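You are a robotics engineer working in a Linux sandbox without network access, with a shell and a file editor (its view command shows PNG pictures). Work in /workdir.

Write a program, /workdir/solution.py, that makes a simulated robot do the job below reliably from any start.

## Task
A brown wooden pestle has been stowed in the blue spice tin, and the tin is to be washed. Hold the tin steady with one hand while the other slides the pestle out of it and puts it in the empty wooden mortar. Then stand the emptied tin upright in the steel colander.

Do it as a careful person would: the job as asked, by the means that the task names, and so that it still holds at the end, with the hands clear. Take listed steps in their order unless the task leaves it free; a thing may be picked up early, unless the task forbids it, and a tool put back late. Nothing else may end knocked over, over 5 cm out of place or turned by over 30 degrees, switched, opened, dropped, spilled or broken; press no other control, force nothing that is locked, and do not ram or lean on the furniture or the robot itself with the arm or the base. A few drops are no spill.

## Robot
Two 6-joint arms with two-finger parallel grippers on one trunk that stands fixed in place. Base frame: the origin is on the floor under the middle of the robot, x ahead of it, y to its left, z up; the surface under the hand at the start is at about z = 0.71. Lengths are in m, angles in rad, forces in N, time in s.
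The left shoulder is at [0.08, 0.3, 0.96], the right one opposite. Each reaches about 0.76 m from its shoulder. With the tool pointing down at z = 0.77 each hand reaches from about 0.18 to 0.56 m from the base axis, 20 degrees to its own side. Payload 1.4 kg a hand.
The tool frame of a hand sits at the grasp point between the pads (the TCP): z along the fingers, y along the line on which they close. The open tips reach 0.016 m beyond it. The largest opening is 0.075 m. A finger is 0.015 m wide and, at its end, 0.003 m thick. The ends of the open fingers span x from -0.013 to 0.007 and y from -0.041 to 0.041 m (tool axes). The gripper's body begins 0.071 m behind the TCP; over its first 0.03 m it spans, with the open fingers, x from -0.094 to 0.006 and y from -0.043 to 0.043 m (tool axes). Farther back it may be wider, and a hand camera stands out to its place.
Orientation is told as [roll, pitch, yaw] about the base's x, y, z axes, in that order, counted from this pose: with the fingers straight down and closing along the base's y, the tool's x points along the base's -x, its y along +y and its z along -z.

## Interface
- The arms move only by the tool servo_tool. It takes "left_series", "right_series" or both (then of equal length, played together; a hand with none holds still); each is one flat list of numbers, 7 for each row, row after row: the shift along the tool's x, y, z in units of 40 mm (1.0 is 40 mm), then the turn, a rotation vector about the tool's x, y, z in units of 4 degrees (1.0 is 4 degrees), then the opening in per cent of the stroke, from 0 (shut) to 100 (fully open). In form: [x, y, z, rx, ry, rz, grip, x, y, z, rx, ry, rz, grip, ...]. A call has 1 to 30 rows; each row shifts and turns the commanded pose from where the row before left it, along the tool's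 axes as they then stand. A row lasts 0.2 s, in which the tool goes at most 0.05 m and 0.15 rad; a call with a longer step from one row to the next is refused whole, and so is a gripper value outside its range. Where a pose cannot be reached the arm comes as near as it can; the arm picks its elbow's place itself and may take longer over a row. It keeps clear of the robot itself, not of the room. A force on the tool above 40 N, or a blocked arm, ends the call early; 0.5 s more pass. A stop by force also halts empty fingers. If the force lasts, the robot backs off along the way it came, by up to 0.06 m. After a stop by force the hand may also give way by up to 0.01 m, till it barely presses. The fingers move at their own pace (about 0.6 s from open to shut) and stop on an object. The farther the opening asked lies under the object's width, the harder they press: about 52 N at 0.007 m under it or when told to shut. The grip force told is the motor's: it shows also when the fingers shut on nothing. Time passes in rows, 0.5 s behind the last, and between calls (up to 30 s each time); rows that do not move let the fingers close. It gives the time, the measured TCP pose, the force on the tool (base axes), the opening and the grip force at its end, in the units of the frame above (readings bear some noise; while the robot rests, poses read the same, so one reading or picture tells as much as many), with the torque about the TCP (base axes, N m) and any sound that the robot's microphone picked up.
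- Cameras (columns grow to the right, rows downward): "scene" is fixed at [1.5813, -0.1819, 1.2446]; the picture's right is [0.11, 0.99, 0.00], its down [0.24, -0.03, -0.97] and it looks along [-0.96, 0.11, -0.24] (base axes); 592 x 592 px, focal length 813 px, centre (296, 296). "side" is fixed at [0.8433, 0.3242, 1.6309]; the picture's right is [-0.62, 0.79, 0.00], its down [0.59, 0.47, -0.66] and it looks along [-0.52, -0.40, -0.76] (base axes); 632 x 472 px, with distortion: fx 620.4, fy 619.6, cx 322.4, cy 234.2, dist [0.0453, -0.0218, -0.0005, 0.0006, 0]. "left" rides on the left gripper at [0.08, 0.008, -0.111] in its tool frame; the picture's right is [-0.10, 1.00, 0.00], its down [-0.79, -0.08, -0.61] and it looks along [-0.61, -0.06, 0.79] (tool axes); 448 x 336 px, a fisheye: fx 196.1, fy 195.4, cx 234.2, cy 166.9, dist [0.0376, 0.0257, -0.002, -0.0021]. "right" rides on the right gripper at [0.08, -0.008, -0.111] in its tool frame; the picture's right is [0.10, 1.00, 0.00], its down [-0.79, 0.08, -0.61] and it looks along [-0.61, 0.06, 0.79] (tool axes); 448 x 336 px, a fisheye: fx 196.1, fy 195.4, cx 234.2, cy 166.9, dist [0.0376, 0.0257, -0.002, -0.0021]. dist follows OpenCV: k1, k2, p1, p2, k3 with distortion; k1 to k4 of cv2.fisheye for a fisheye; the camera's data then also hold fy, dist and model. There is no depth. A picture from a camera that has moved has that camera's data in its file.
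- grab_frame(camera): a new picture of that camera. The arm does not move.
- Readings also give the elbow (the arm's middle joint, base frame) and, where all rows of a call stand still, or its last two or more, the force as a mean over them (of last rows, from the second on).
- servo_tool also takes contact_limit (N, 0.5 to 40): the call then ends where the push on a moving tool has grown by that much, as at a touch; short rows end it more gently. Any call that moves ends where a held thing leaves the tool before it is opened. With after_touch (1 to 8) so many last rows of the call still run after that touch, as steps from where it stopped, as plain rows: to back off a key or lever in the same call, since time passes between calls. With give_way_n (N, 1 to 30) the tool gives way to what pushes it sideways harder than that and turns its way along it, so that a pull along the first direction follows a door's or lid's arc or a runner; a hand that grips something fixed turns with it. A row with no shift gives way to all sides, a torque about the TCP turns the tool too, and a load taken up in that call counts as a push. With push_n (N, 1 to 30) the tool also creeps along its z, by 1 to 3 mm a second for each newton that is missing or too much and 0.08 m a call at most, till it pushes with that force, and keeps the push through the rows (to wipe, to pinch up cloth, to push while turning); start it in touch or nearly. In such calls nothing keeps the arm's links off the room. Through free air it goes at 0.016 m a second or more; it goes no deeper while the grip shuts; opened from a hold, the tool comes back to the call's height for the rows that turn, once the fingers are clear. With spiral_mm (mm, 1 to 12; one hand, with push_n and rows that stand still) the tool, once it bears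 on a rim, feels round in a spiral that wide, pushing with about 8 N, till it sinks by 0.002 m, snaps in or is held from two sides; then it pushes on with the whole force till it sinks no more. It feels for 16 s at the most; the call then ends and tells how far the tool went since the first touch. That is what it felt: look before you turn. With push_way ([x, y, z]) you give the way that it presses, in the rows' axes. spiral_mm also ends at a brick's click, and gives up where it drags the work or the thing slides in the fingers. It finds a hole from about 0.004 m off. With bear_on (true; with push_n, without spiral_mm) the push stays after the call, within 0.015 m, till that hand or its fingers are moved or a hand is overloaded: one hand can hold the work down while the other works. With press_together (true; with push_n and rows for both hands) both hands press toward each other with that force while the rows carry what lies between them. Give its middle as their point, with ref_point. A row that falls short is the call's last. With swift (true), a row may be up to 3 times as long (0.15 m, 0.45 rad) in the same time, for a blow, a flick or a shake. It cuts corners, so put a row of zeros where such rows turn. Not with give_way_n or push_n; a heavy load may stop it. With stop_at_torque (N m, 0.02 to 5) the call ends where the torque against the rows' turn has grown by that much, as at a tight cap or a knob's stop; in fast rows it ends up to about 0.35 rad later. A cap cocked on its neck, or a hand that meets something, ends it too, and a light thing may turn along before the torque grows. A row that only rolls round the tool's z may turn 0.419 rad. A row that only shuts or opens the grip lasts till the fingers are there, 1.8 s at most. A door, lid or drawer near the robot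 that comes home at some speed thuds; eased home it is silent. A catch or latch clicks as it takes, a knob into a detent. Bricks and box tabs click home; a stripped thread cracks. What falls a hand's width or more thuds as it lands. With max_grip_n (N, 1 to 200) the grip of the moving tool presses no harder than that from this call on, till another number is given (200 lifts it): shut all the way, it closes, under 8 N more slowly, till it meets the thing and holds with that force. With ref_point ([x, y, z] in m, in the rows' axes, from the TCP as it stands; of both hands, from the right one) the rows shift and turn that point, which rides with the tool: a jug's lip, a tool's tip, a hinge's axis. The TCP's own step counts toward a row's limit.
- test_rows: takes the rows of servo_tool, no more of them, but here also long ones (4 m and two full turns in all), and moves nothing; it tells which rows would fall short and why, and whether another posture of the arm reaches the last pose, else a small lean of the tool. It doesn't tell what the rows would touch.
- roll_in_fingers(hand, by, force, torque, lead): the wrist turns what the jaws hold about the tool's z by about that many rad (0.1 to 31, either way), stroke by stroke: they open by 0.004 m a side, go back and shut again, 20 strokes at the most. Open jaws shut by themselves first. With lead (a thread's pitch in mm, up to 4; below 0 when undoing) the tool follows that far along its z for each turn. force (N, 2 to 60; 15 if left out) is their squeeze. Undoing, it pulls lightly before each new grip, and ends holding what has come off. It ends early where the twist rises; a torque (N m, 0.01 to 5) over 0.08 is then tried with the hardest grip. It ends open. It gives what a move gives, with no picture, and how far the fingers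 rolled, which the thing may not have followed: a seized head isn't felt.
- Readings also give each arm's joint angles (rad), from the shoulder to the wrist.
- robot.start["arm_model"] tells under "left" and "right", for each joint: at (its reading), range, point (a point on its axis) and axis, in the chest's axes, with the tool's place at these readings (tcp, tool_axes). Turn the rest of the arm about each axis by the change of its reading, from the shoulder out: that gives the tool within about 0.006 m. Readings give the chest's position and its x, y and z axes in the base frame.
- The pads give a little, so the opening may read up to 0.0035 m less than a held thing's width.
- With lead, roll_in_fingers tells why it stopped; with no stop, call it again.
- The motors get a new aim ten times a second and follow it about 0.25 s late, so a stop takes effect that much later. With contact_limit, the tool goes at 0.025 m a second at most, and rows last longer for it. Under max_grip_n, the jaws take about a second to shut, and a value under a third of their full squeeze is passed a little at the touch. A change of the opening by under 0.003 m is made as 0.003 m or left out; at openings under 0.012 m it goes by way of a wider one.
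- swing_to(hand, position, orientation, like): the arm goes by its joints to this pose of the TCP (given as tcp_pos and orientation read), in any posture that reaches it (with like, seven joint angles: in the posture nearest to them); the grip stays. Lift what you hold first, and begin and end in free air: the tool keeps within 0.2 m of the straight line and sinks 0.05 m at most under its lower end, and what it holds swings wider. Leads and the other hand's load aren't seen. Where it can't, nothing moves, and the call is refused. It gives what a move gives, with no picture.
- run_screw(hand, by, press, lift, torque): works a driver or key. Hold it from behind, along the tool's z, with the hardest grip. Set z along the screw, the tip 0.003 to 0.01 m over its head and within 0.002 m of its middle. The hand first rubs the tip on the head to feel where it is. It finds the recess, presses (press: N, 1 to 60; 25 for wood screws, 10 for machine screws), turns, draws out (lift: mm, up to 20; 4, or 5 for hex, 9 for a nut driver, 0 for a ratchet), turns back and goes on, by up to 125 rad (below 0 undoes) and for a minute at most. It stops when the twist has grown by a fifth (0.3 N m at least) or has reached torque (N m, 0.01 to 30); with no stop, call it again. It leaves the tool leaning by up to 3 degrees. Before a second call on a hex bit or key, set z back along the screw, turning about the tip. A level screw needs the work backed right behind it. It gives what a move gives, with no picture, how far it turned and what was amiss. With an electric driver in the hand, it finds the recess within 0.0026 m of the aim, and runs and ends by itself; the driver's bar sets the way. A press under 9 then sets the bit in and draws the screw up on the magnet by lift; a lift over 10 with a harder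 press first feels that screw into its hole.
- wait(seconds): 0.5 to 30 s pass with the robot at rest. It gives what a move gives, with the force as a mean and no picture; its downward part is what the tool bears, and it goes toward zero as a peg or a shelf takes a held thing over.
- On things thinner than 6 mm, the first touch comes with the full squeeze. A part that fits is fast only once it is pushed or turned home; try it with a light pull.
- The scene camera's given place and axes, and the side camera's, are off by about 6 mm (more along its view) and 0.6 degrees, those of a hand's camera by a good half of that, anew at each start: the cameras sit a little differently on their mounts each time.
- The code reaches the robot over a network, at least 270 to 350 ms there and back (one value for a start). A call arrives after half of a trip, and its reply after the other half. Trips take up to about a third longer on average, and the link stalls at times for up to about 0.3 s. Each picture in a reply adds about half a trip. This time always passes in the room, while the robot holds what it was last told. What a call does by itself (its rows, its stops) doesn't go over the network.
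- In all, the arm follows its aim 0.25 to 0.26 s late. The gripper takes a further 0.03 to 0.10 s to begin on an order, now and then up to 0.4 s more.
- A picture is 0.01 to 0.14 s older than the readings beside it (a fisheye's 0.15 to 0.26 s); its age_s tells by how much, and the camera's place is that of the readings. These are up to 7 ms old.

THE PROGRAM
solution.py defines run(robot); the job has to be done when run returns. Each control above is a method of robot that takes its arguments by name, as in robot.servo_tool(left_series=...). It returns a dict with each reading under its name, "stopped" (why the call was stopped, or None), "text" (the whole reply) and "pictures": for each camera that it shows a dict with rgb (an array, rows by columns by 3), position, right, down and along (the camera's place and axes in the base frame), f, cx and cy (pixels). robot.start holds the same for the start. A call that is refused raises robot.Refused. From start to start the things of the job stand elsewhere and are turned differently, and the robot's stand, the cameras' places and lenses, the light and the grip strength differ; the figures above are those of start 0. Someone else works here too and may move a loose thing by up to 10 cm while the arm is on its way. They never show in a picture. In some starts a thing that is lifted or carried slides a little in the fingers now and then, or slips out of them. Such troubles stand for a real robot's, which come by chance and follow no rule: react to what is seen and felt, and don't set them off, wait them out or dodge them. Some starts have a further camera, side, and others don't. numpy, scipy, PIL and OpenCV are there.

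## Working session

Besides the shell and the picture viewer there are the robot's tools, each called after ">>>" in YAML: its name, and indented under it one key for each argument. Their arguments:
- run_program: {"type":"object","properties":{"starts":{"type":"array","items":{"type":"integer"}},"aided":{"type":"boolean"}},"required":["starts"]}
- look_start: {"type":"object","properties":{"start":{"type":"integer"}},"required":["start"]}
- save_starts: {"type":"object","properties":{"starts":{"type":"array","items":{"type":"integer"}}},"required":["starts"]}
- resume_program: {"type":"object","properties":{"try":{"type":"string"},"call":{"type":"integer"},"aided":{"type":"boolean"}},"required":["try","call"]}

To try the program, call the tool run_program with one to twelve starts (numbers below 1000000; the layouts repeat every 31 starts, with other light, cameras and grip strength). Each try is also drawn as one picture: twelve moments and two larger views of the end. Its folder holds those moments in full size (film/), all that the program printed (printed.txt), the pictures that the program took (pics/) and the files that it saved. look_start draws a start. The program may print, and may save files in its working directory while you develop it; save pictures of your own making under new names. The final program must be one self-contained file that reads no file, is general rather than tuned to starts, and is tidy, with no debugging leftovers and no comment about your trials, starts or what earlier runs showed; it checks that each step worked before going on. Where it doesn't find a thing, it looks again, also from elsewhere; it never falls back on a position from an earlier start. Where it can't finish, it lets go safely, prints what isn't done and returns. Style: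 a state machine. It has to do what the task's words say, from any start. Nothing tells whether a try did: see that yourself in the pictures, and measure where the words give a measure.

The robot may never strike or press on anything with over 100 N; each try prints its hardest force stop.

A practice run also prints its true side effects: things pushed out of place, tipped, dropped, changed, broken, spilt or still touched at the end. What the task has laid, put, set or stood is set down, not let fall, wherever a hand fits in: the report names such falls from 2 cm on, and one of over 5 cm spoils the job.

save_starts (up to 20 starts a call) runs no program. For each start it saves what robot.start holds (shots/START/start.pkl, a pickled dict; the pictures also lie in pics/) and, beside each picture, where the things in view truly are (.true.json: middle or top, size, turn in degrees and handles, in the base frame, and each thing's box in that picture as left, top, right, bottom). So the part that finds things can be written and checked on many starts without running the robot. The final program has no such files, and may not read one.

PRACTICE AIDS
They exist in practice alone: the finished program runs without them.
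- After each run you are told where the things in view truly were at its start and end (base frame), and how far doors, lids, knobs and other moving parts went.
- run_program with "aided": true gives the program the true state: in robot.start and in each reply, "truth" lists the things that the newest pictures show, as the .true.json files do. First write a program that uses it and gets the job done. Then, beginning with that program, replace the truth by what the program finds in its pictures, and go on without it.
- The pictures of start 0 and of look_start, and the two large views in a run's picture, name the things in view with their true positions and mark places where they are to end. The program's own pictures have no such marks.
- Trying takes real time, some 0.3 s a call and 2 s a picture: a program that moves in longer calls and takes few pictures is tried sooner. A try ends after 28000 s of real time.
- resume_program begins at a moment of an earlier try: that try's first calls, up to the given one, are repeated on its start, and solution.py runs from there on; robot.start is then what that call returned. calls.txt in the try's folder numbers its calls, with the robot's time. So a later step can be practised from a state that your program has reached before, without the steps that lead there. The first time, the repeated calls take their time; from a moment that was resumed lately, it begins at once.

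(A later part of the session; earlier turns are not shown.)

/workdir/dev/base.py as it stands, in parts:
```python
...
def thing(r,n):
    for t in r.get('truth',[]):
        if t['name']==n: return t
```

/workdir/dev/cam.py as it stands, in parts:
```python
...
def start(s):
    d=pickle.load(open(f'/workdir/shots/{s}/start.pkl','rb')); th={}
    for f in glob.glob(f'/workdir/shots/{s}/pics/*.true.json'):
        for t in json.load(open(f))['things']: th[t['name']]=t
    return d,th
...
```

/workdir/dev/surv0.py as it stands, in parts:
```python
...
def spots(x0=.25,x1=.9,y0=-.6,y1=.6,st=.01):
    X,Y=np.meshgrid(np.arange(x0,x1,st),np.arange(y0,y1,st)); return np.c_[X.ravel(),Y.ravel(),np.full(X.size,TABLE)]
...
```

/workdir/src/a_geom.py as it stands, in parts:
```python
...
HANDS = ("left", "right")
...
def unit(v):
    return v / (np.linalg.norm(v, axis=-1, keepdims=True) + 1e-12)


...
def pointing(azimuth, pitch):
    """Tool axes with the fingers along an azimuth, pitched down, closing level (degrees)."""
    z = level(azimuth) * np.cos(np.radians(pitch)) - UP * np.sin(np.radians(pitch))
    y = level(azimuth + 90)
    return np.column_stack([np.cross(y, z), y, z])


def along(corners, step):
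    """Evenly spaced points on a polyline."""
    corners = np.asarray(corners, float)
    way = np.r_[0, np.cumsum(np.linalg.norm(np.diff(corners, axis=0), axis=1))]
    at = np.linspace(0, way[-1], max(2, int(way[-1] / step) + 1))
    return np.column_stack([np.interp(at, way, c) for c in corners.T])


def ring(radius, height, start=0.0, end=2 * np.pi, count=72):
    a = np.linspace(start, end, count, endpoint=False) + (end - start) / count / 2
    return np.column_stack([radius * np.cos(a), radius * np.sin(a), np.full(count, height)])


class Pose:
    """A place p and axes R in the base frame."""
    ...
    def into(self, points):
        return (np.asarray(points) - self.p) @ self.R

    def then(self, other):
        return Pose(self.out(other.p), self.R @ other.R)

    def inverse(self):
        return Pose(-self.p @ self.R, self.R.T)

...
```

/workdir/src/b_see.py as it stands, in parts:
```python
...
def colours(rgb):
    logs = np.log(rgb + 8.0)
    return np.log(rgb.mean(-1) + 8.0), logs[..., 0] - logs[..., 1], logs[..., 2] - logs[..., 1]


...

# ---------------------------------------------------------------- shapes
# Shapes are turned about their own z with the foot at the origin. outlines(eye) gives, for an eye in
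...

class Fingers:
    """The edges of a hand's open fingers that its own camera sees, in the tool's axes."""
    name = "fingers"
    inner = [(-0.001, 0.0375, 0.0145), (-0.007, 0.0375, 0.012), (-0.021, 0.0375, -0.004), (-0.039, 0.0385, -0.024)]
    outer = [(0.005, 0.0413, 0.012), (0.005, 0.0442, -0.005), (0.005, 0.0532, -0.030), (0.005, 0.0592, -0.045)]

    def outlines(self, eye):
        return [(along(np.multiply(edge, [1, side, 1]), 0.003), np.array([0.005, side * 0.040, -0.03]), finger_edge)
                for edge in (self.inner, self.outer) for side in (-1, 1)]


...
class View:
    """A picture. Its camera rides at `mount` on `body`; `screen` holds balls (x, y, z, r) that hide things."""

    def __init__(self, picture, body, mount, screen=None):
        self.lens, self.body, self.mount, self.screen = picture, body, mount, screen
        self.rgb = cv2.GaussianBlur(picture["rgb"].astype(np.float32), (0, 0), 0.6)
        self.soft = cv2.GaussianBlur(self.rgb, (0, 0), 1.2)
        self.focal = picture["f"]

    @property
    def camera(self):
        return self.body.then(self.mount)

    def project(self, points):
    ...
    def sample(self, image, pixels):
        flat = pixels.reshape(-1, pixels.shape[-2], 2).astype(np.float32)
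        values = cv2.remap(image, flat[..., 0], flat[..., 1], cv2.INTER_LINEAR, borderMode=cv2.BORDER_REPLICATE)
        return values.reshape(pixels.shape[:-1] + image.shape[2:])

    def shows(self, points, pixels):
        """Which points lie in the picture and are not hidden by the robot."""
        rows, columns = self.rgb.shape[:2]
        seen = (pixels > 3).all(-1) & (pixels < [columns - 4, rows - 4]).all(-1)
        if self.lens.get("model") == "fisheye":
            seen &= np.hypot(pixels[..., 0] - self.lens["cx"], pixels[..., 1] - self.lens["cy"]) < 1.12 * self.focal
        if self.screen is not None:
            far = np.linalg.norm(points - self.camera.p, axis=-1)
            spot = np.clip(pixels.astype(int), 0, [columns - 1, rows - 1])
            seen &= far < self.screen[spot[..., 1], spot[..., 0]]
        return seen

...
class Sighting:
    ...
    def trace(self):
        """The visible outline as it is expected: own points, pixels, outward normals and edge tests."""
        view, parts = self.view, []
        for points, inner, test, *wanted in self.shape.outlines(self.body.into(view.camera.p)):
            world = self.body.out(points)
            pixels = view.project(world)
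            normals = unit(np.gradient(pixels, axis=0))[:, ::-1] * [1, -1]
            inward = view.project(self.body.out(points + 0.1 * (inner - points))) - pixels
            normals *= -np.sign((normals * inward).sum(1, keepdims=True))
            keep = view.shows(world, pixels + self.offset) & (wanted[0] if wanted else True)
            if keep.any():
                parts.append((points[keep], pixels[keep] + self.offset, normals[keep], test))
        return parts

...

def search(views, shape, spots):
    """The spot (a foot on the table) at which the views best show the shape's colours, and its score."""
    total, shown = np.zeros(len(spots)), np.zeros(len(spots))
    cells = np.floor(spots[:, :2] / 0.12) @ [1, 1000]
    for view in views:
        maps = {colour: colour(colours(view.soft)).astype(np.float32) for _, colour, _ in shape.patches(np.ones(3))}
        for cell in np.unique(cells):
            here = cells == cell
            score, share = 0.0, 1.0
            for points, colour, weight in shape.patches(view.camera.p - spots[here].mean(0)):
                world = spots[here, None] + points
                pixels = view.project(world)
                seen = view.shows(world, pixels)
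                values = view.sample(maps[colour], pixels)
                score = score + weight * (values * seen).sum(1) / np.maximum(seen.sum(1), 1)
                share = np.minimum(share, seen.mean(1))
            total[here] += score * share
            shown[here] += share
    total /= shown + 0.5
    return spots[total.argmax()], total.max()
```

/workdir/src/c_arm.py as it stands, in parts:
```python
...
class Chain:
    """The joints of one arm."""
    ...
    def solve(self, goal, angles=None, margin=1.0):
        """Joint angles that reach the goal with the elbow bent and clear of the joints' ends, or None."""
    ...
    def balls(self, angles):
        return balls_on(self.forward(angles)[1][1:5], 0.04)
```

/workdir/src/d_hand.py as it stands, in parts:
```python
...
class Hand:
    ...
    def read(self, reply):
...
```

>>> run_program:
  starts: [1,3]
  aided: true

```text
start 1: the program ran to its end; ended at 173 s after 134 calls; force stops 0; side effects: none; picture: runs/006_start1/film.png
truly, at the start (base frame, m): anise tin middle [0.674, 0.0, 0.79], turned -90.0 degrees; wooden pestle middle [0.674, 0.0, 0.826], turned -90.0 degrees; wooden mortar middle [0.611, -0.189, 0.761], turned 62.0 degrees; colander middle [0.511, 0.244, 0.772], turned -99.0 degrees; tin lid middle [0.554, -0.4, 0.72], turned -90.0 degrees; wind guard middle [0.5, -0.715, 0.809], turned -90.0 degrees; clay pot middle [0.495, -0.735, 0.844], turned -115.0 degrees
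truly, at the end (base frame, m): anise tin middle [0.674, 0.0, 0.79], turned -90.0 degrees; wooden pestle middle [0.674, 0.0, 0.826], turned -90.0 degrees; wooden mortar middle [0.611, -0.189, 0.761], turned 62.0 degrees; colander middle [0.511, 0.244, 0.772], turned -99.0 degrees; tin lid middle [0.554, -0.4, 0.72], turned -90.0 degrees
 27.0   15.0   20.0   23.0] c-q [   3.7   12.6   -0.7    7.0    5.9    5.7]
-20 1 dq [ -12.0    0.0  -10.0   -5.0   -9.0  -16.0] c-q [  -4.3   -7.4  -10.7   -8.0   -5.1    1.7]
-20 1 dq [ -22.0  -12.0  -26.0  -14.0  -21.0  -14.0] c-q [  -2.3  -15.4   -4.7  -14.0   -4.1   -4.3]
-20 1 dq [ -21.0  -21.0  -19.0  -21.0  -21.0  -21.0] c-q [  -1.3  -14.4   -5.7  -13.0   -3.1   -3.3]
-20 1 dq [ -18.0  -23.0  -20.0  -21.0  -18.0  -19.0] c-q [  -3.3  -11.4   -5.7  -12.0   -5.1   -4.3]
 20 1 dq [   7.0    2.0    9.0    9.0    7.0    5.0] c-q [   9.7    6.6    5.3   -1.0    7.9   10.7]
 20 1 dq [  23.0   11.0   26.0   12.0   20.0   21.0] c-q [   6.7   15.6   -0.7    7.0    7.9    9.7]
 20 1 dq [  17.0   22.0   18.0   23.0   15.0   20.0] c-q [   9.7   13.6    1.3    4.0   12.9    9.7]
 20 1 dq [  23.0   23.0   14.0   26.0   25.0   20.0] c-q [   6.7   10.6    7.3   -2.0    7.9    9.7]
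-20 4 dq [ -10.0    0.0   -9.0   -5.0   -9.0  -10.0] c-q [  -3.3   -9.4   -3.7  -17.0   -3.1   -0.3]
-20 4 dq [ -21.0  -14.0  -24.0  -21.0  -19.0  -21.0] c-q [  -2.3  -15.4    0.3  -16.0   -4.1    0.7]
-20 4 dq [ -21.0  -21.0  -18.0  -26.0  -21.0  -19.0] c-q [  -1.3  -14.4   -1.7  -10.0   -3.1   -0.3]
-20 4 dq [ -21.0  -17.0  -26.0  -16.0  -21.0  -19.0] c-q [  -0.3  -17.4    4.3  -14.0   -2.1   -1.3]
 20 4 dq [  12.0   -2.0   17.0    5.0   12.0   12.0] c-q [   7.7    4.6    7.3    1.0    5.9    6.7]
 20 4 dq [  19.0   16.0   21.0   28.0   14.0   16.0] c-q [   8.7    8.6    6.3   -7.0   11.9   10.7]
 20 4 dq [  23.0   17.0   20.0    7.0   23.0   24.0] c-q [   5.7   11.6    6.3    6.0    8.9    6.7]
 20 4 dq [  24.0   23.0   15.0   19.0   23.0   23.0] c-q [   1.7    8.6   11.3    7.0    5.9    3.7]
-60 2 dq [ -56.0  -34.0  -61.0  -24.0  -49.0  -56.0] c-q [  -2.3  -17.4   12.3  -29.0   -5.1   -0.3]
-60 2 dq [ -57.0  -55.0  -64.0  -70.0  -58.0  -54.0] c-q [  -5.3  -22.4   16.3  -19.0   -7.1   -6.3]
 60 2 dq [  50.0   33.0   54.0   40.0   47.0   43.0] c-q [   4.7    4.6   22.3    1.0    5.9   10.7]
 60 2 dq [  60.0   54.0   68.0   65.0   56.0   61.0] c-q [   4.7   10.6   14.3   -4.0    9.9    9.7]
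-60 8 dq [ -54.0  -32.0  -54.0  -44.0  -47.0  -50.0] c-q [  -1.3  -17.4    8.3  -20.0   -3.1   -0.3]
-60 8 dq [ -60.0  -61.0  -60.0  -57.0  -58.0  -63.0] c-q [  -1.3  -16.4    8.3  -23.0   -5.1    2.7]
 60 8 dq [  51.0   32.0   60.0   38.0   42.0   52.0] c-q [   7.7   11.6    8.3   -1.0   12.9   10.7]
 60 8 dq [  64.0   56.0   61.0   56.0   68.0   63.0] c-q [   3.7   15.6    7.3    3.0    4.9    7.7]

start 3: the program ran to its end; ended at 182 s after 134 calls; force stops 0; side effects: none; picture: runs/006_start3/film.png
truly, at the start (base frame, m): anise tin middle [0.662, -0.05, 0.79], turned -90.0 degrees; wooden pestle middle [0.662, -0.05, 0.826], turned -90.0 degrees; wooden mortar middle [0.591, -0.285, 0.761], turned 0.0 degrees; colander middle [0.622, 0.18, 0.772], turned -90.0 degrees; tin lid middle [0.542, -0.45, 0.72], turned -90.0 degrees
truly, at the end (base frame, m): anise tin middle [0.662, -0.05, 0.79], turned -90.0 degrees; wooden pestle middle [0.662, -0.05, 0.826], turned -90.0 degrees; wooden mortar middle [0.591, -0.285, 0.761], turned 0.0 degrees; colander middle [0.622, 0.18, 0.772], turned -90.0 degrees; tin lid middle [0.542, -0.45, 0.72], turned -90.0 degrees
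 19.0   21.0   23.0   23.0] c-q [   3.7   10.3    5.7    3.8    2.9    3.7]
-20 1 dq [  -8.0   -2.0   -1.0   -9.0  -10.0  -14.0] c-q [  -8.3   -7.7  -13.3   -7.2   -7.1   -2.3]
-20 1 dq [ -23.0  -21.0  -19.0  -15.0  -21.0  -19.0] c-q [  -5.3   -6.7  -14.3  -12.2   -6.1   -3.3]
-20 1 dq [ -23.0  -14.0  -27.0  -25.0  -23.0  -18.0] c-q [  -2.3  -12.7   -7.3   -7.2   -3.1   -5.3]
-20 1 dq [ -14.0  -19.0  -28.0  -14.0  -16.0  -23.0] c-q [  -8.3  -13.7    0.7  -13.2   -7.1   -2.3]
 20 1 dq [   9.0    0.0   14.0    2.0   14.0   11.0] c-q [   2.7    6.3    6.7    4.8   -1.1    6.7]
 20 1 dq [  19.0   16.0   25.0   19.0   14.0   24.0] c-q [   3.7   10.3    1.7    5.8    4.9    2.7]
 20 1 dq [  20.0   19.0   21.0   23.0   23.0   16.0] c-q [   3.7   11.3    0.7    2.8    1.9    6.7]
 20 1 dq [  22.0   23.0   12.0   19.0   17.0   24.0] c-q [   1.7    8.3    8.7    3.8    4.9    2.7]
-20 4 dq [ -14.0   -2.0   -5.0   -5.0  -10.0  -17.0] c-q [  -4.3   -9.7   -6.3  -11.2   -5.1   -0.3]
-20 4 dq [ -21.0  -16.0  -21.0  -19.0  -26.0  -19.0] c-q [  -3.3  -13.7   -5.3  -12.2    0.9   -1.3]
-20 4 dq [ -19.0  -24.0  -21.0  -25.0  -16.0  -19.0] c-q [  -4.3   -9.7   -4.3   -7.2   -3.1   -2.3]
-20 4 dq [ -19.0  -16.0  -18.0  -17.0  -18.0  -20.0] c-q [  -5.3  -13.7   -6.3  -10.2   -5.1   -2.3]
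 20 4 dq [  10.0    0.0    7.0    7.0    9.0   14.0] c-q [   4.7    6.3    6.7    2.8    5.9    3.7]
 20 4 dq [  21.0   12.0   25.0   22.0   23.0   20.0] c-q [   3.7   14.3    1.7    0.8    2.9    3.7]
 20 4 dq [  21.0   26.0   19.0   25.0   19.0   17.0] c-q [   2.7    8.3    2.7   -4.2    3.9    6.7]
 20 4 dq [  18.0   18.0   17.0    7.0   16.0   16.0] c-q [   4.7   10.3    5.7    8.8    7.9   10.7]
-60 2 dq [ -51.0  -35.0  -50.0  -35.0  -46.0  -42.0] c-q [  -4.3  -14.7   -4.3  -16.2   -6.1   -7.3]
-60 2 dq [ -64.0  -52.0  -75.0  -56.0  -64.0  -65.0] c-q [  -0.3  -22.7   10.7  -20.2   -2.1   -2.3]
 60 2 dq [  54.0   29.0   50.0   42.0   50.0   51.0] c-q [   5.7    8.3   20.7   -2.2    7.9    6.7]
 60 2 dq [  61.0   61.0   65.0   61.0   62.0   59.0] c-q [   4.7    7.3   15.7   -3.2    5.9    7.7]
-60 8 dq [ -51.0  -38.0  -49.0  -45.0  -55.0  -52.0] c-q [  -4.3  -14.7    4.7  -18.2    0.9   -0.3]
-60 8 dq [ -59.0  -61.0  -51.0  -65.0  -59.0  -58.0] c-q [  -5.3  -13.7   -4.3  -13.2   -0.1   -2.3]
 60 8 dq [  50.0   37.0   49.0   44.0   54.0   54.0] c-q [   4.7    9.3    6.7    2.8    5.9    3.7]
 60 8 dq [  58.0   59.0   56.0   66.0   58.0   60.0] c-q [   6.7   10.3   10.7   -3.2    7.9    3.7]
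```

```bash
cd /workdir; head -42 runs/006_start1/printed.txt; cat > dev/lag3.py <<'E'
from lib import *
import re
for f in('../runs/006_start1/printed.txt','../runs/006_start3/printed.txt'):
    t=open(f).read().split('right')
    for part in t:
        rows=[[float(x) for x in re.findall(r'-?\d+\.?\d*',l)] for l in part.split('\n') if ' dq ' in l]
        a=np.array(rows); up=a[np.r_[6:10,35:38],8:]; dn=a[19:28,8:]
        print('half',((up.mean(0)-dn.mean(0))/2).round(1),'centre',((up.mean(0)+dn.mean(0))/2).round(1),'sd',dn.std(0).round(1))
E
cd dev; python3 lag3.py
```

```text
left [ 573.6  131.2 1952.8 -224.8 2125.3  155.1]
  4 1 dq [   6.0    9.0    7.0   -7.0   12.0    0.0] c-q [  -0.4   11.2   -0.2   -7.8   -1.7   -4.9]
  4 1 dq [   3.0    2.0    0.0    0.0    2.0    4.0] c-q [   0.6   13.2    3.8   -3.8    0.3   -4.9]
  4 1 dq [   2.0    5.0    5.0    2.0    2.0   -2.0] c-q [   2.6   12.2    2.8   -1.8    2.3    1.1]
  4 1 dq [   3.0    5.0    0.0    3.0    0.0    5.0] c-q [   3.6   11.2    6.8   -0.8    6.3    0.1]
  4 1 dq [   0.0    0.0   12.0    4.0    0.0    2.0] c-q [   7.6   15.2   -1.2   -0.8   10.3    2.1]
  4 1 dq [   7.0    7.0    2.0    0.0   10.0    7.0] c-q [   4.6   12.2    0.8    3.2    4.3   -0.9]
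  4 1 dq [   2.0    2.0    0.0    7.0    0.0    3.0] c-q [   6.6   14.2    4.8    0.2    8.3    0.1]
  4 1 dq [   7.0    5.0    7.0    0.0    5.0    0.0] c-q [   3.6   13.2    1.8    4.2    7.3    4.1]
  4 1 dq [   5.0    7.0    0.0   10.0    7.0   11.0] c-q [   2.6   10.2    5.8   -1.8    4.3   -2.9]
  4 1 dq [   2.0    5.0    1.0    0.0    0.0   -2.0] c-q [   4.6    9.2    8.8    2.2    8.3    3.1]
 -4 1 dq [  -3.0   -1.0    0.0    0.0    0.0    0.0] c-q [   3.6    6.2    4.8   -1.8    4.3   -0.9]
 -4 1 dq [   0.0    0.0    0.0    0.0    0.0    0.0] c-q [  -0.4    2.2    0.8   -5.8    0.3   -4.9]
 -4 1 dq [  -4.0    0.0    0.0   -3.0    0.0    0.0] c-q [  -0.4   -1.8   -3.2   -6.8   -3.7   -8.9]
 -4 1 dq [  -5.0    0.0    0.0   -7.0  -10.0   -9.0] c-q [   0.6   -5.8   -7.2   -3.8    2.3   -3.9]
 -4 1 dq [  -2.0   -2.0   -5.0   -7.0    0.0   -1.0] c-q [  -1.4   -7.8   -6.2   -0.8   -1.7   -6.9]
 -4 1 dq [  -2.0    0.0   -2.0   -4.0   -2.0   -4.0] c-q [  -3.4  -11.8   -8.2   -0.8   -3.7   -6.9]
 -4 1 dq [  -3.0   -2.0   -5.0    0.0    0.0   -3.0] c-q [  -4.4  -13.8   -7.2   -4.8   -7.7   -7.9]
 -4 1 dq [  -4.0   -5.0   -3.0   -1.0  -10.0   -9.0] c-q [  -4.4  -12.8   -8.2   -7.8   -1.7   -2.9]
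 -4 1 dq [  -5.0   -7.0   -6.0    0.0   -6.0   -2.0] c-q [  -3.4   -9.8   -6.2  -11.8    0.3   -4.9]
 -4 1 dq [  -2.0   -2.0   -1.0  -11.0    0.0   -7.0] c-q [  -5.4  -11.8   -9.2   -4.8   -3.7   -1.9]
 -4 1 dq [  -3.0   -5.0   -7.0   -7.0    0.0   -3.0] c-q [  -6.4  -10.8   -6.2   -1.8   -7.7   -2.9]
 -4 1 dq [  -7.0   -2.0   -5.0    0.0   -3.0   -4.0] c-q [  -3.4  -12.8   -5.2   -5.8   -8.7   -2.9]
 -4 1 dq [  -5.0   -9.0   -2.0   -3.0  -12.0    0.0] c-q [  -2.4   -7.8   -7.2   -6.8   -0.7   -6.9]
 -4 1 dq [  -4.0   -1.0   -7.0    0.0   -2.0   -2.0] c-q [  -2.4  -10.8   -4.2  -10.8   -2.7   -8.9]
 -4 1 dq [  -3.0   -2.0   -7.0   -2.0   -2.0   -1.0] c-q [  -3.4  -12.8   -1.2  -12.8   -4.7  -11.9]
 -4 1 dq [  -5.0   -7.0    0.0  -11.0  -10.0   -6.0] c-q [  -2.4   -9.8   -5.2   -5.8    1.3   -9.9]
 -4 1 dq [  -4.0   -2.0   -2.0   -5.0   -2.0  -12.0] c-q [  -2.4  -11.8   -7.2   -4.8   -0.7   -1.9]
 -4 1 dq [  -5.0   -3.0   -2.0   -9.0   -2.0   -3.0] c-q [  -1.4  -12.8   -9.2    0.2   -2.7   -2.9]
  4 1 dq [   3.0    0.0    0.0    0.0    2.0    1.0] c-q [  -0.4   -8.8   -5.2    4.2   -0.7    0.1]
  4 1 dq [   2.0    0.0    0.0    2.0    0.0    0.0] c-q [   1.6   -4.8   -1.2    6.2    3.3    4.1]
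  4 1 dq [   2.0    0.0    2.0    4.0    0.0    2.0] c-q [   3.6   -0.8    0.8    6.2    7.3    6.1]
  4 1 dq [   7.0    0.0    2.0   12.0   10.0    7.0] c-q [   0.6    3.2    2.8   -1.8    1.3    3.1]
  4 1 dq [   2.0    0.0    0.0    7.0    2.0    2.0] c-q [   2.6    7.2    6.8   -4.8    3.3    5.1]
  4 1 dq [   1.0    3.0    3.0    2.0    0.0    9.0] c-q [   5.6    8.2    7.8   -2.8    7.3    0.1]
  4 1 dq [   5.0    0.0    7.0    0.0    4.0    0.0] c-q [   4.6   12.2    4.8    1.2    7.3    4.1]
  4 1 dq [   4.0   11.0    2.0    7.0    7.0    3.0] c-q [   4.6    5.2    6.8   -1.8    4.3    5.1]
  4 1 dq [   3.0    1.0    4.0    0.0    1.0    2.0] c-q [   5.6    8.2    6.8    2.2    7.3    7.1]
  4 1 dq [   2.0    4.0    1.0    7.0    0.0    2.0] c-q [   7.6    8.2    9.8   -0.8   11.3    9.1]
 20 1 dq [  25.0   21.0   21.0   26.0   27.0   24.0] c-q [   2.6    7.2    8.8   -6.8    4.3    5.1]
 20 1 dq [  21.0   17.0   19.0   14.0   20.0   24.0] c-q [   1.6   10.2    9.8   -0.8    4.3    1.1]
-20 1 dq [ -14.0   -1.0   -7.0   -7.0  -17.0  -17.0] c-q [  -4.4   -8.8   -3.2  -13.8    1.3   -1.9]
half [ 4.2 10.5  6.2  3.3  5.3  4.6] centre [ 0.9 -0.7  0.1 -2.6  2.  -0.9] sd [1.5 1.6 2.4 3.8 3.1 3.7]
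half [ 4.7 13.2  3.2  5.9  5.8  5. ] centre [ 1.5 -0.1 -1.3 -1.3  1.7  2.1] sd [1.2 1.4 2.1 4.1 2.  2.5]
half [ 3.3 13.3  4.   4.7  4.5  5. ] centre [ 0.  -5.   3.7 -4.8  0.7 -0.4] sd [1.9 1.8 1.8 3.7 2.7 2.7]
half [ 3.9 10.8  4.5  4.   4.7  3.8] centre [-0.5 -2.5 -0.1 -1.6 -0.2  0.9] sd [1.4 1.8 2.3 2.5 2.3 2.1]
```

```bash
cd /workdir; python3 - <<'E'
import re
s=open('src/b_see.py').read()
a=s.index('# ---------------------------------------------------------------- shapes'); b=s.index('class Fingers')
new='''# ---------------------------------------------------------------- things
# Things are turned about their own z, with the foot at the origin. For an eye in these axes, outlines() gives
# curves as (points, a point on the inner side, edge test) and patches() gives (points, colour, weight).
# `wall` is the middle line (radius, height) of the solid part, which reaches `thick` to both sides of it.

def silhouette(profile, eye, step):
    points = np.vstack([ring(r, h) for r, h in profile])
    ahead = unit(points.mean(0) - eye)
    across = unit(np.cross(ahead, [0.3, 0.2, 0.93]))
    rays = points - eye
    flat = np.column_stack([rays @ across, rays @ np.cross(ahead, across)]) / np.maximum(rays @ ahead, 1e-3)[:, None]
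    hull = cv2.convexHull((1000 * flat).astype(np.float32), returnPoints=False).ravel()
    return along(points[np.r_[hull, hull[0]]], step)


class Thing:
    """Something on the table. `loose` is how far (m, degrees) it may have shifted and tilted unseen."""

    def __init__(self):
        self.resting = self.carrier = self.in_hand = None
        self.loose = (0.003, 0.003, 0.0), 0.0
        self.hidden = -1.0  # the part below this height sits in a vessel
        self.seen = 0.0  # the share of its outline that the last look confirmed

    @property
    def pose(self):
        return self.carrier.pose.then(self.in_hand) if self.carrier else self.resting

    @pose.setter
    def pose(self, pose):
        self.resting = Pose(pose.p, pose.R)
        self.in_hand = self.carrier and self.carrier.pose.inverse().then(pose)

    def goes_with(self, hand):
        pose, self.carrier = self.pose, hand
        self.pose = pose

    def gap(self, balls):
        """The least distance between these balls and the thing."""
        local = self.pose.into(balls[:, :3])
        flat = np.column_stack([np.hypot(local[:, 0], local[:, 1]), local[:, 2]])[:, None] - self.wall[:-1]
        edges = np.diff(self.wall, axis=0)
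        part = np.clip((flat * edges).sum(-1) / (edges ** 2).sum(-1), 0, 1)
        return (np.linalg.norm(flat - part[..., None] * edges, axis=-1).min(1) - balls[:, 3]).min() - self.thick


class Tin(Thing):
    name, radius, height, label = "tin", 0.036, 0.16, 0.14
    wall, thick = np.array([(0, 0), (radius, 0), (radius, height)]), 0.0

    def outlines(self, eye):
        facing = np.arctan2(eye[1], eye[0])
        half = np.arccos(min(0.99, self.radius / np.hypot(eye[0], eye[1])))
        middle = np.array([0, 0, self.label / 2])
        curves = []
        for a in (facing - half, facing + half):
            x, y = self.radius * np.cos(a), self.radius * np.sin(a)
            curves.append((along([(x, y, 0.008), (x, y, self.label - 0.005)], 0.004), middle, blue_edge))
        for h in (0.003, self.label):
            arc = ring(self.radius, h, facing - 0.85 * half, facing + 0.85 * half, 18)
            curves.append((arc, arc * [1, 1, 0] + middle, blue_edge))
        return curves

    def patches(self, eye):
        facing = np.arctan2(eye[1], eye[0])
        front = np.vstack([ring(self.radius, h, facing - 1.0, facing + 1.0, 4) for h in np.linspace(0.015, 0.125, 6)])
        return [(front, blue, 1.0), (silhouette([(0.055, -0.02), (0.055, 0.16)], eye, 0.025), blue, -0.8)]


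class Pestle(Thing):
    name, radius, height = "pestle", 0.020, 0.224
    profile = [(0.012, 0.0), (0.020, 0.008), (0.0225, 0.03), (0.020, 0.215), (0.016, 0.222), (0.008, 0.224)]
    wall, thick = np.array([(0, 0.02), (0, height - 0.02)]), 0.022

    def outlines(self, eye):
        points = silhouette(self.profile, eye, 0.004)
        return [(points, points * [0, 0, 0.9] + [0, 0, 0.011], brown_edge)]

    def patches(self, eye):
        inside = silhouette([(0.008, 0.012), (0.008, self.height - 0.012)], eye, 0.02)
        return [(inside, brown, 1.0), (silhouette([(0.038, -0.012), (0.036, self.height + 0.012)], eye, 0.02), brown, -1.0)]


class Mortar(Thing):
    name, radius, height, mouth, floor = "mortar", 0.078, 0.103, 0.061, 0.02
    profile = [(0.052, 0.0), (0.061, 0.012), (0.068, 0.035), (0.073, 0.065), (0.077, 0.092), (0.074, 0.100)]
    wall, thick = np.array([(0, 0.011), (0.05, 0.011), (0.06, 0.04), (0.069, 0.094)]), 0.009

    def outlines(self, eye):
        curves = [(silhouette(self.profile, eye, 0.008), np.array([0, 0, 0.05]), brown_edge)]
        if eye[2] > self.height + 0.2 * np.hypot(eye[0], eye[1]):
            curves.append((ring(self.mouth, 0.101, count=48), np.array([0, 0, 0.101]), hollow_edge))
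        return curves

    def patches(self, eye):
        inside = np.vstack([silhouette([(0.04, 0.01), (0.066, 0.092)], eye, 0.02), ring(0.03, 0.06, count=6)])
        return [(inside, brown, 1.0), (silhouette([(0.075, -0.015), (0.1, 0.115)], eye, 0.025), brown, -0.8)]


class Colander(Thing):
    """Its wall has a brim as wide as the handles, whichever way they point."""
    name, radius, height, floor = "colander", 0.118, 0.120, 0.025
    wall, thick = np.array([(0, 0.022), (0.055, 0.022), (0.09, 0.05), (0.108, 0.085), (0.116, 0.119), (0.147, 0.122)]), 0.003

    def outlines(self, eye):
        return [(ring(self.radius, self.height), np.array([0, 0, self.height]), steel_edge)]

    def patches(self, eye):
        inside = np.vstack([ring(0.1, self.height, count=24), ring(0.05, self.height, count=8)])
        return [(inside, grey, 1.0), (ring(0.14, self.height, count=32), grey, -1.0)]


'''
s=s[:a]+new+s[b:]
s=s.replace('''    name = "fingers"
''','''    hidden = -1.0
''')
s=s.replace("for points, inner, test, *wanted in self.shape","for points, inner, test in self.shape").replace("& (wanted[0] if wanted else True)","& (points[:, 2] > self.shape.hidden)")
a=s.index('def search(')
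s=s[:a]+'''def search(views, shape, spots, R=np.eye(3)):
    """How well the views show the shape's colours with its foot at each of the spots and its axes as R."""
    total, shown = np.zeros(len(spots)), np.zeros(len(spots))
    cells = np.floor(spots[:, :2] / 0.12) @ [1, 1000]
    for view in views:
        for cell in np.unique(cells):
            here = cells == cell
            score, share = 0.0, 1.0
            for points, colour, weight in shape.patches((view.camera.p - spots[here].mean(0)) @ R):
                world = spots[here, None] + points[points[:, 2] > shape.hidden] @ R.T
                pixels = view.project(world)
                seen = view.shows(world, pixels)
                values = view.sample(view.map(colour), pixels)
                score = score + weight * (values * seen).sum(1) / np.maximum(seen.sum(1), 1)
                share = np.minimum(share, seen.mean(1))
            total[here] += score * share
            shown[here] += share
    return total / (shown + 0.5)
'''
s=s.replace('''    """A picture. Its camera rides at `mount` on `body`; `screen` holds balls (x, y, z, r) that hide things."""

    def __init__(self, picture, body, mount, screen=None):
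        self.lens, self.body, self.mount, self.screen = picture, body, mount, screen
''','''    """A picture whose camera rides at `mount` on `body`."""

    def __init__(self, picture, body, mount):
        self.lens, self.body, self.mount = picture, body, mount
        self.screen, self.maps = None, {}
''')
s=s.replace('''    def shows(self''','''    def map(self, colour):
        if colour not in self.maps:
            self.maps[colour] = colour(colours(self.soft)).astype(np.float32)
        return self.maps[colour]

    def shows(self''')
open('src/b_see.py','w').write(s)
E
cat > dev/plan0.py <<'E'
from lib import *
d,th=start(0); chest=Pose(d['chest position'],np.transpose(d['chest axes']))
CL,CR=[Chain(d['arm_model'][h],chest) for h in HANDS]
print(np.round(CL.points,3),np.round(CL.tool.p,3))
for name,C,sy in(('L',CL,0.3),):
  for z in (0.81,0.84,0.9,1.0,1.09):
    out=[]
    for p in(0,14,25,35,45,55,70,90):
        ok=[r for r in np.arange(0.15,0.8,0.01) if C.solve(Pose([0.08+r,sy,z],pointing(0,p))) is not None]
        out.append((p,round(min(ok),2),round(max(ok),2)) if ok else (p,))
    print(z,[tuple(map(float,o)) for o in out])
E
cd dev; python3 plan0.py
```

```text
[[0.06  0.3   0.919]
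 [0.08  0.3   0.96 ]
 [0.199 0.299 1.196]
 [0.441 0.298 1.126]
 [0.481 0.298 1.052]
 [0.441 0.298 1.017]] [0.398 0.3   0.885]
0.81 [(0.0, 0.57, 0.73), (14.0, 0.43, 0.72), (25.0, 0.31, 0.7), (35.0, 0.28, 0.67), (45.0, 0.24, 0.64), (55.0, 0.19, 0.6), (70.0, 0.15, 0.53), (90.0, 0.15, 0.45)]
0.84 [(0.0, 0.55, 0.74), (14.0, 0.39, 0.72), (25.0, 0.31, 0.7), (35.0, 0.27, 0.67), (45.0, 0.22, 0.63), (55.0, 0.15, 0.59), (70.0, 0.15, 0.53), (90.0, 0.15, 0.44)]
0.9 [(0.0, 0.49, 0.74), (14.0, 0.33, 0.72), (25.0, 0.28, 0.69), (35.0, 0.15, 0.66), (45.0, 0.15, 0.62), (55.0, 0.15, 0.58), (70.0, 0.15, 0.51), (90.0, 0.15, 0.42)]
1.0 [(0.0, 0.32, 0.73), (14.0, 0.19, 0.7), (25.0, 0.15, 0.67), (35.0, 0.15, 0.63), (45.0, 0.15, 0.58), (55.0, 0.15, 0.53), (70.0, 0.15, 0.46), (90.0, 0.15, 0.28)]
1.09 [(0.0, 0.19, 0.71), (14.0, 0.15, 0.67), (25.0, 0.15, 0.62), (35.0, 0.15, 0.57), (45.0, 0.15, 0.52), (55.0, 0.15, 0.46), (70.0, 0.23, 0.31), (90.0,)]
```

```bash
cd /workdir; head -c 5000 runs/004_start1/printed.txt; ls runs/004_start1; head -c 1500 runs/004_start1/calls.txt; cat dev/base.py | head -60
```

```text
[0.517, 0.003, 0.9985]
every row is in reach
10 0.06  ok ok ok ok ok ok NO
10 0.075  NO ok ok ok ok ok NO
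10 0.09  NO ok ok ok ok ok NO
10 0.105  NO ok ok ok ok ok NO
right hand would fall short: row 8, 9, 10, 11, 12, 13, 14 (row 8: the arm would meet the other arm; short by 0.003 m and 0.0 rad; another posture of the arm reaches the last pose)
25 0.06  NO ok ok ok ok ok NO
25 0.075  NO ok ok ok ok ok NO
25 0.09  NO ok ok ok ok NO NO
25 0.105  NO ok ok ok ok NO NO
calls.txt
film
film.png
log.pkl
pics
printed.txt
solution.py
1 1.7 s servo_tool
2 4.5 s servo_tool
3 7.6 s servo_tool
4 7.9 s test_rows
5 8.2 s test_rows
6 8.5 s test_rows
7 8.8 s test_rows
8 9.2 s test_rows
9 9.5 s test_rows
10 9.8 s test_rows
11 10.1 s test_rows
12 10.4 s test_rows
13 10.7 s test_rows
14 11.0 s test_rows
15 11.3 s test_rows
16 11.6 s test_rows
17 11.9 s test_rows
18 12.2 s test_rows
19 12.6 s test_rows
20 12.9 s test_rows
21 13.2 s test_rows
22 13.5 s test_rows
23 13.8 s test_rows
24 14.1 s test_rows
25 14.4 s test_rows
26 14.8 s test_rows
27 15.1 s test_rows
28 15.4 s test_rows
29 15.7 s test_rows
30 16.0 s test_rows
31 16.4 s test_rows
32 16.7 s test_rows
33 17.0 s test_rows
34 17.3 s test_rows
35 17.7 s test_rows
36 18.0 s test_rows
37 18.3 s test_rows
38 18.6 s test_rows
39 18.9 s test_rows
40 19.2 s test_rows
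41 19.6 s test_rows
42 19.9 s test_rows
43 20.2 s test_rows
44 20.5 s test_rows
45 20.8 s test_rows
46 21.1 s test_rows
47 21.5 s test_rows
48 21.8 s test_rows
49 22.1 s test_rows
50 22.4 s test_rows
51 22.7 s test_rows
52 23.0 s test_rows
53 23.3 s test_rows
54 23.7 s test_rows
55 24.0 s test_rows
56 24.3 s test_rows
57 24.6 s test_rows
58 24.9 s test_rows
59 25.2 s test_rows
60 25.6 s grab_frame
61 26.0 s grab_frame
62 26.5 s grab_frame
import numpy as np, cv2, pickle, time
from scipy.spatial.transform import Rotation as Rot
R0=np.diag([-1.,1,-1])
def pose(r,h):
    return np.array(r[h+'_tcp_pos']),Rot.from_euler('xyz',r[h+'_orientation']).as_matrix()@R0
def aim(az,pitch,roll=0):
    az,pitch,roll=np.radians([az,pitch,roll])
    z=np.array([np.cos(az)*np.cos(pitch),np.sin(az)*np.cos(pitch),-np.sin(pitch)])
    y=np.array([-np.sin(az),np.cos(az),0])
    return np.c_[np.cross(y,z),y,z]@Rot.from_rotvec([0,0,roll]).as_matrix()
def rows(p0,Ra,p1,Rb,g,step=0.03,turn=0.12):
    rv=Rot.from_matrix(Ra.T@Rb).as_rotvec()
    n=int(max(1,np.ceil(np.linalg.norm(p1-p0)/step),np.ceil(np.linalg.norm(rv)/turn)))
    out=[];R=Ra
    for i in range(n):
        out+=list(R.T@(p1-p0)/n/0.04)+list(np.degrees(rv)/n/4)+[g]
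        R=R@Rot.from_rotvec(rv/n).as_matrix()
    return [float(x) for x in out]
LOG=[]
def log(tag,r):
    LOG.append((tag,r)); pickle.dump(LOG,open('log.pkl','wb'))
def thing(r,n):
    for t in r.get('truth',[]):
        if t['name']==n: return t
```

```bash
cd /workdir; tail -42 runs/004_start1/solution.py; cd dev; python3 - <<'E'
import pickle
L=pickle.load(open('../runs/004_start1/log.pkl','rb'))
for t,r in L:
    if isinstance(r,dict): print(t,list(r.keys())[:8])
E
```

```text
def pose(r,h):
    return np.array(r[h+'_tcp_pos']),Rot.from_euler('xyz',r[h+'_orientation']).as_matrix()@R0
def aim(az,pitch,roll=0):
    az,pitch,roll=np.radians([az,pitch,roll])
    z=np.array([np.cos(az)*np.cos(pitch),np.sin(az)*np.cos(pitch),-np.sin(pitch)])
    y=np.array([-np.sin(az),np.cos(az),0])
    return np.c_[np.cross(y,z),y,z]@Rot.from_rotvec([0,0,roll]).as_matrix()
def rows(p0,Ra,p1,Rb,g,step=0.03,turn=0.12):
    rv=Rot.from_matrix(Ra.T@Rb).as_rotvec()
    n=int(max(1,np.ceil(np.linalg.norm(p1-p0)/step),np.ceil(np.linalg.norm(rv)/turn)))
    out=[];R=Ra
    for i in range(n):
        out+=list(R.T@(p1-p0)/n/0.04)+list(np.degrees(rv)/n/4)+[g]
        R=R@Rot.from_rotvec(rv/n).as_matrix()
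    return [float(x) for x in out]
LOG=[]
def log(tag,r):
    LOG.append((tag,r)); pickle.dump(LOG,open('log.pkl','wb'))
def thing(r,n):
    for t in r.get('truth',[]):
        if t['name']==n: return t
def run(robot):
    r=robot.start
    cmd={h:pose(r,h) for h in('left','right')}
    def go(h,p,R,g=100,**k):
        p=np.array(p,float)
        r=robot.servo_tool(**{h+'_series':rows(*cmd[h],p,R,g)},**k); cmd[h]=(p,R)
        return r
    P=np.array([0.52,0,1.0])
    go('left',[0.40,0.28,1.02],aim(-10,60))
    go('right',[0.40,-0.28,1.1],aim(20,30))
    r=go('left',P,aim(-25,20)); print(r['left_tcp_pos'])
    for pitch in (10,25):
      for dz in (0.06,0.075,0.09,0.105):
        s=''
        for az in (35,45,55,65,75,85,95):
            R=aim(az,pitch); Q=P+[0,0,dz]; A=Q-0.12*R[:,2]
            t=robot.test_rows(right_series=rows(*cmd['right'],A,R,90,1,3)+rows(A,R,Q,R,90,0.01))['text']
            s+=' ok' if 'every' in t else ' NO'
            if az==35 and dz==0.06: print(t)
        print(pitch,dz,s)
    for c in('scene','side','right'): log('grab',robot.grab_frame(camera=c))
grab ['stopped', 'text', 'taken', 'truth', 'pictures']
grab ['stopped', 'text', 'taken', 'truth', 'pictures']
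grab ['stopped', 'text', 'taken', 'truth', 'pictures']
```

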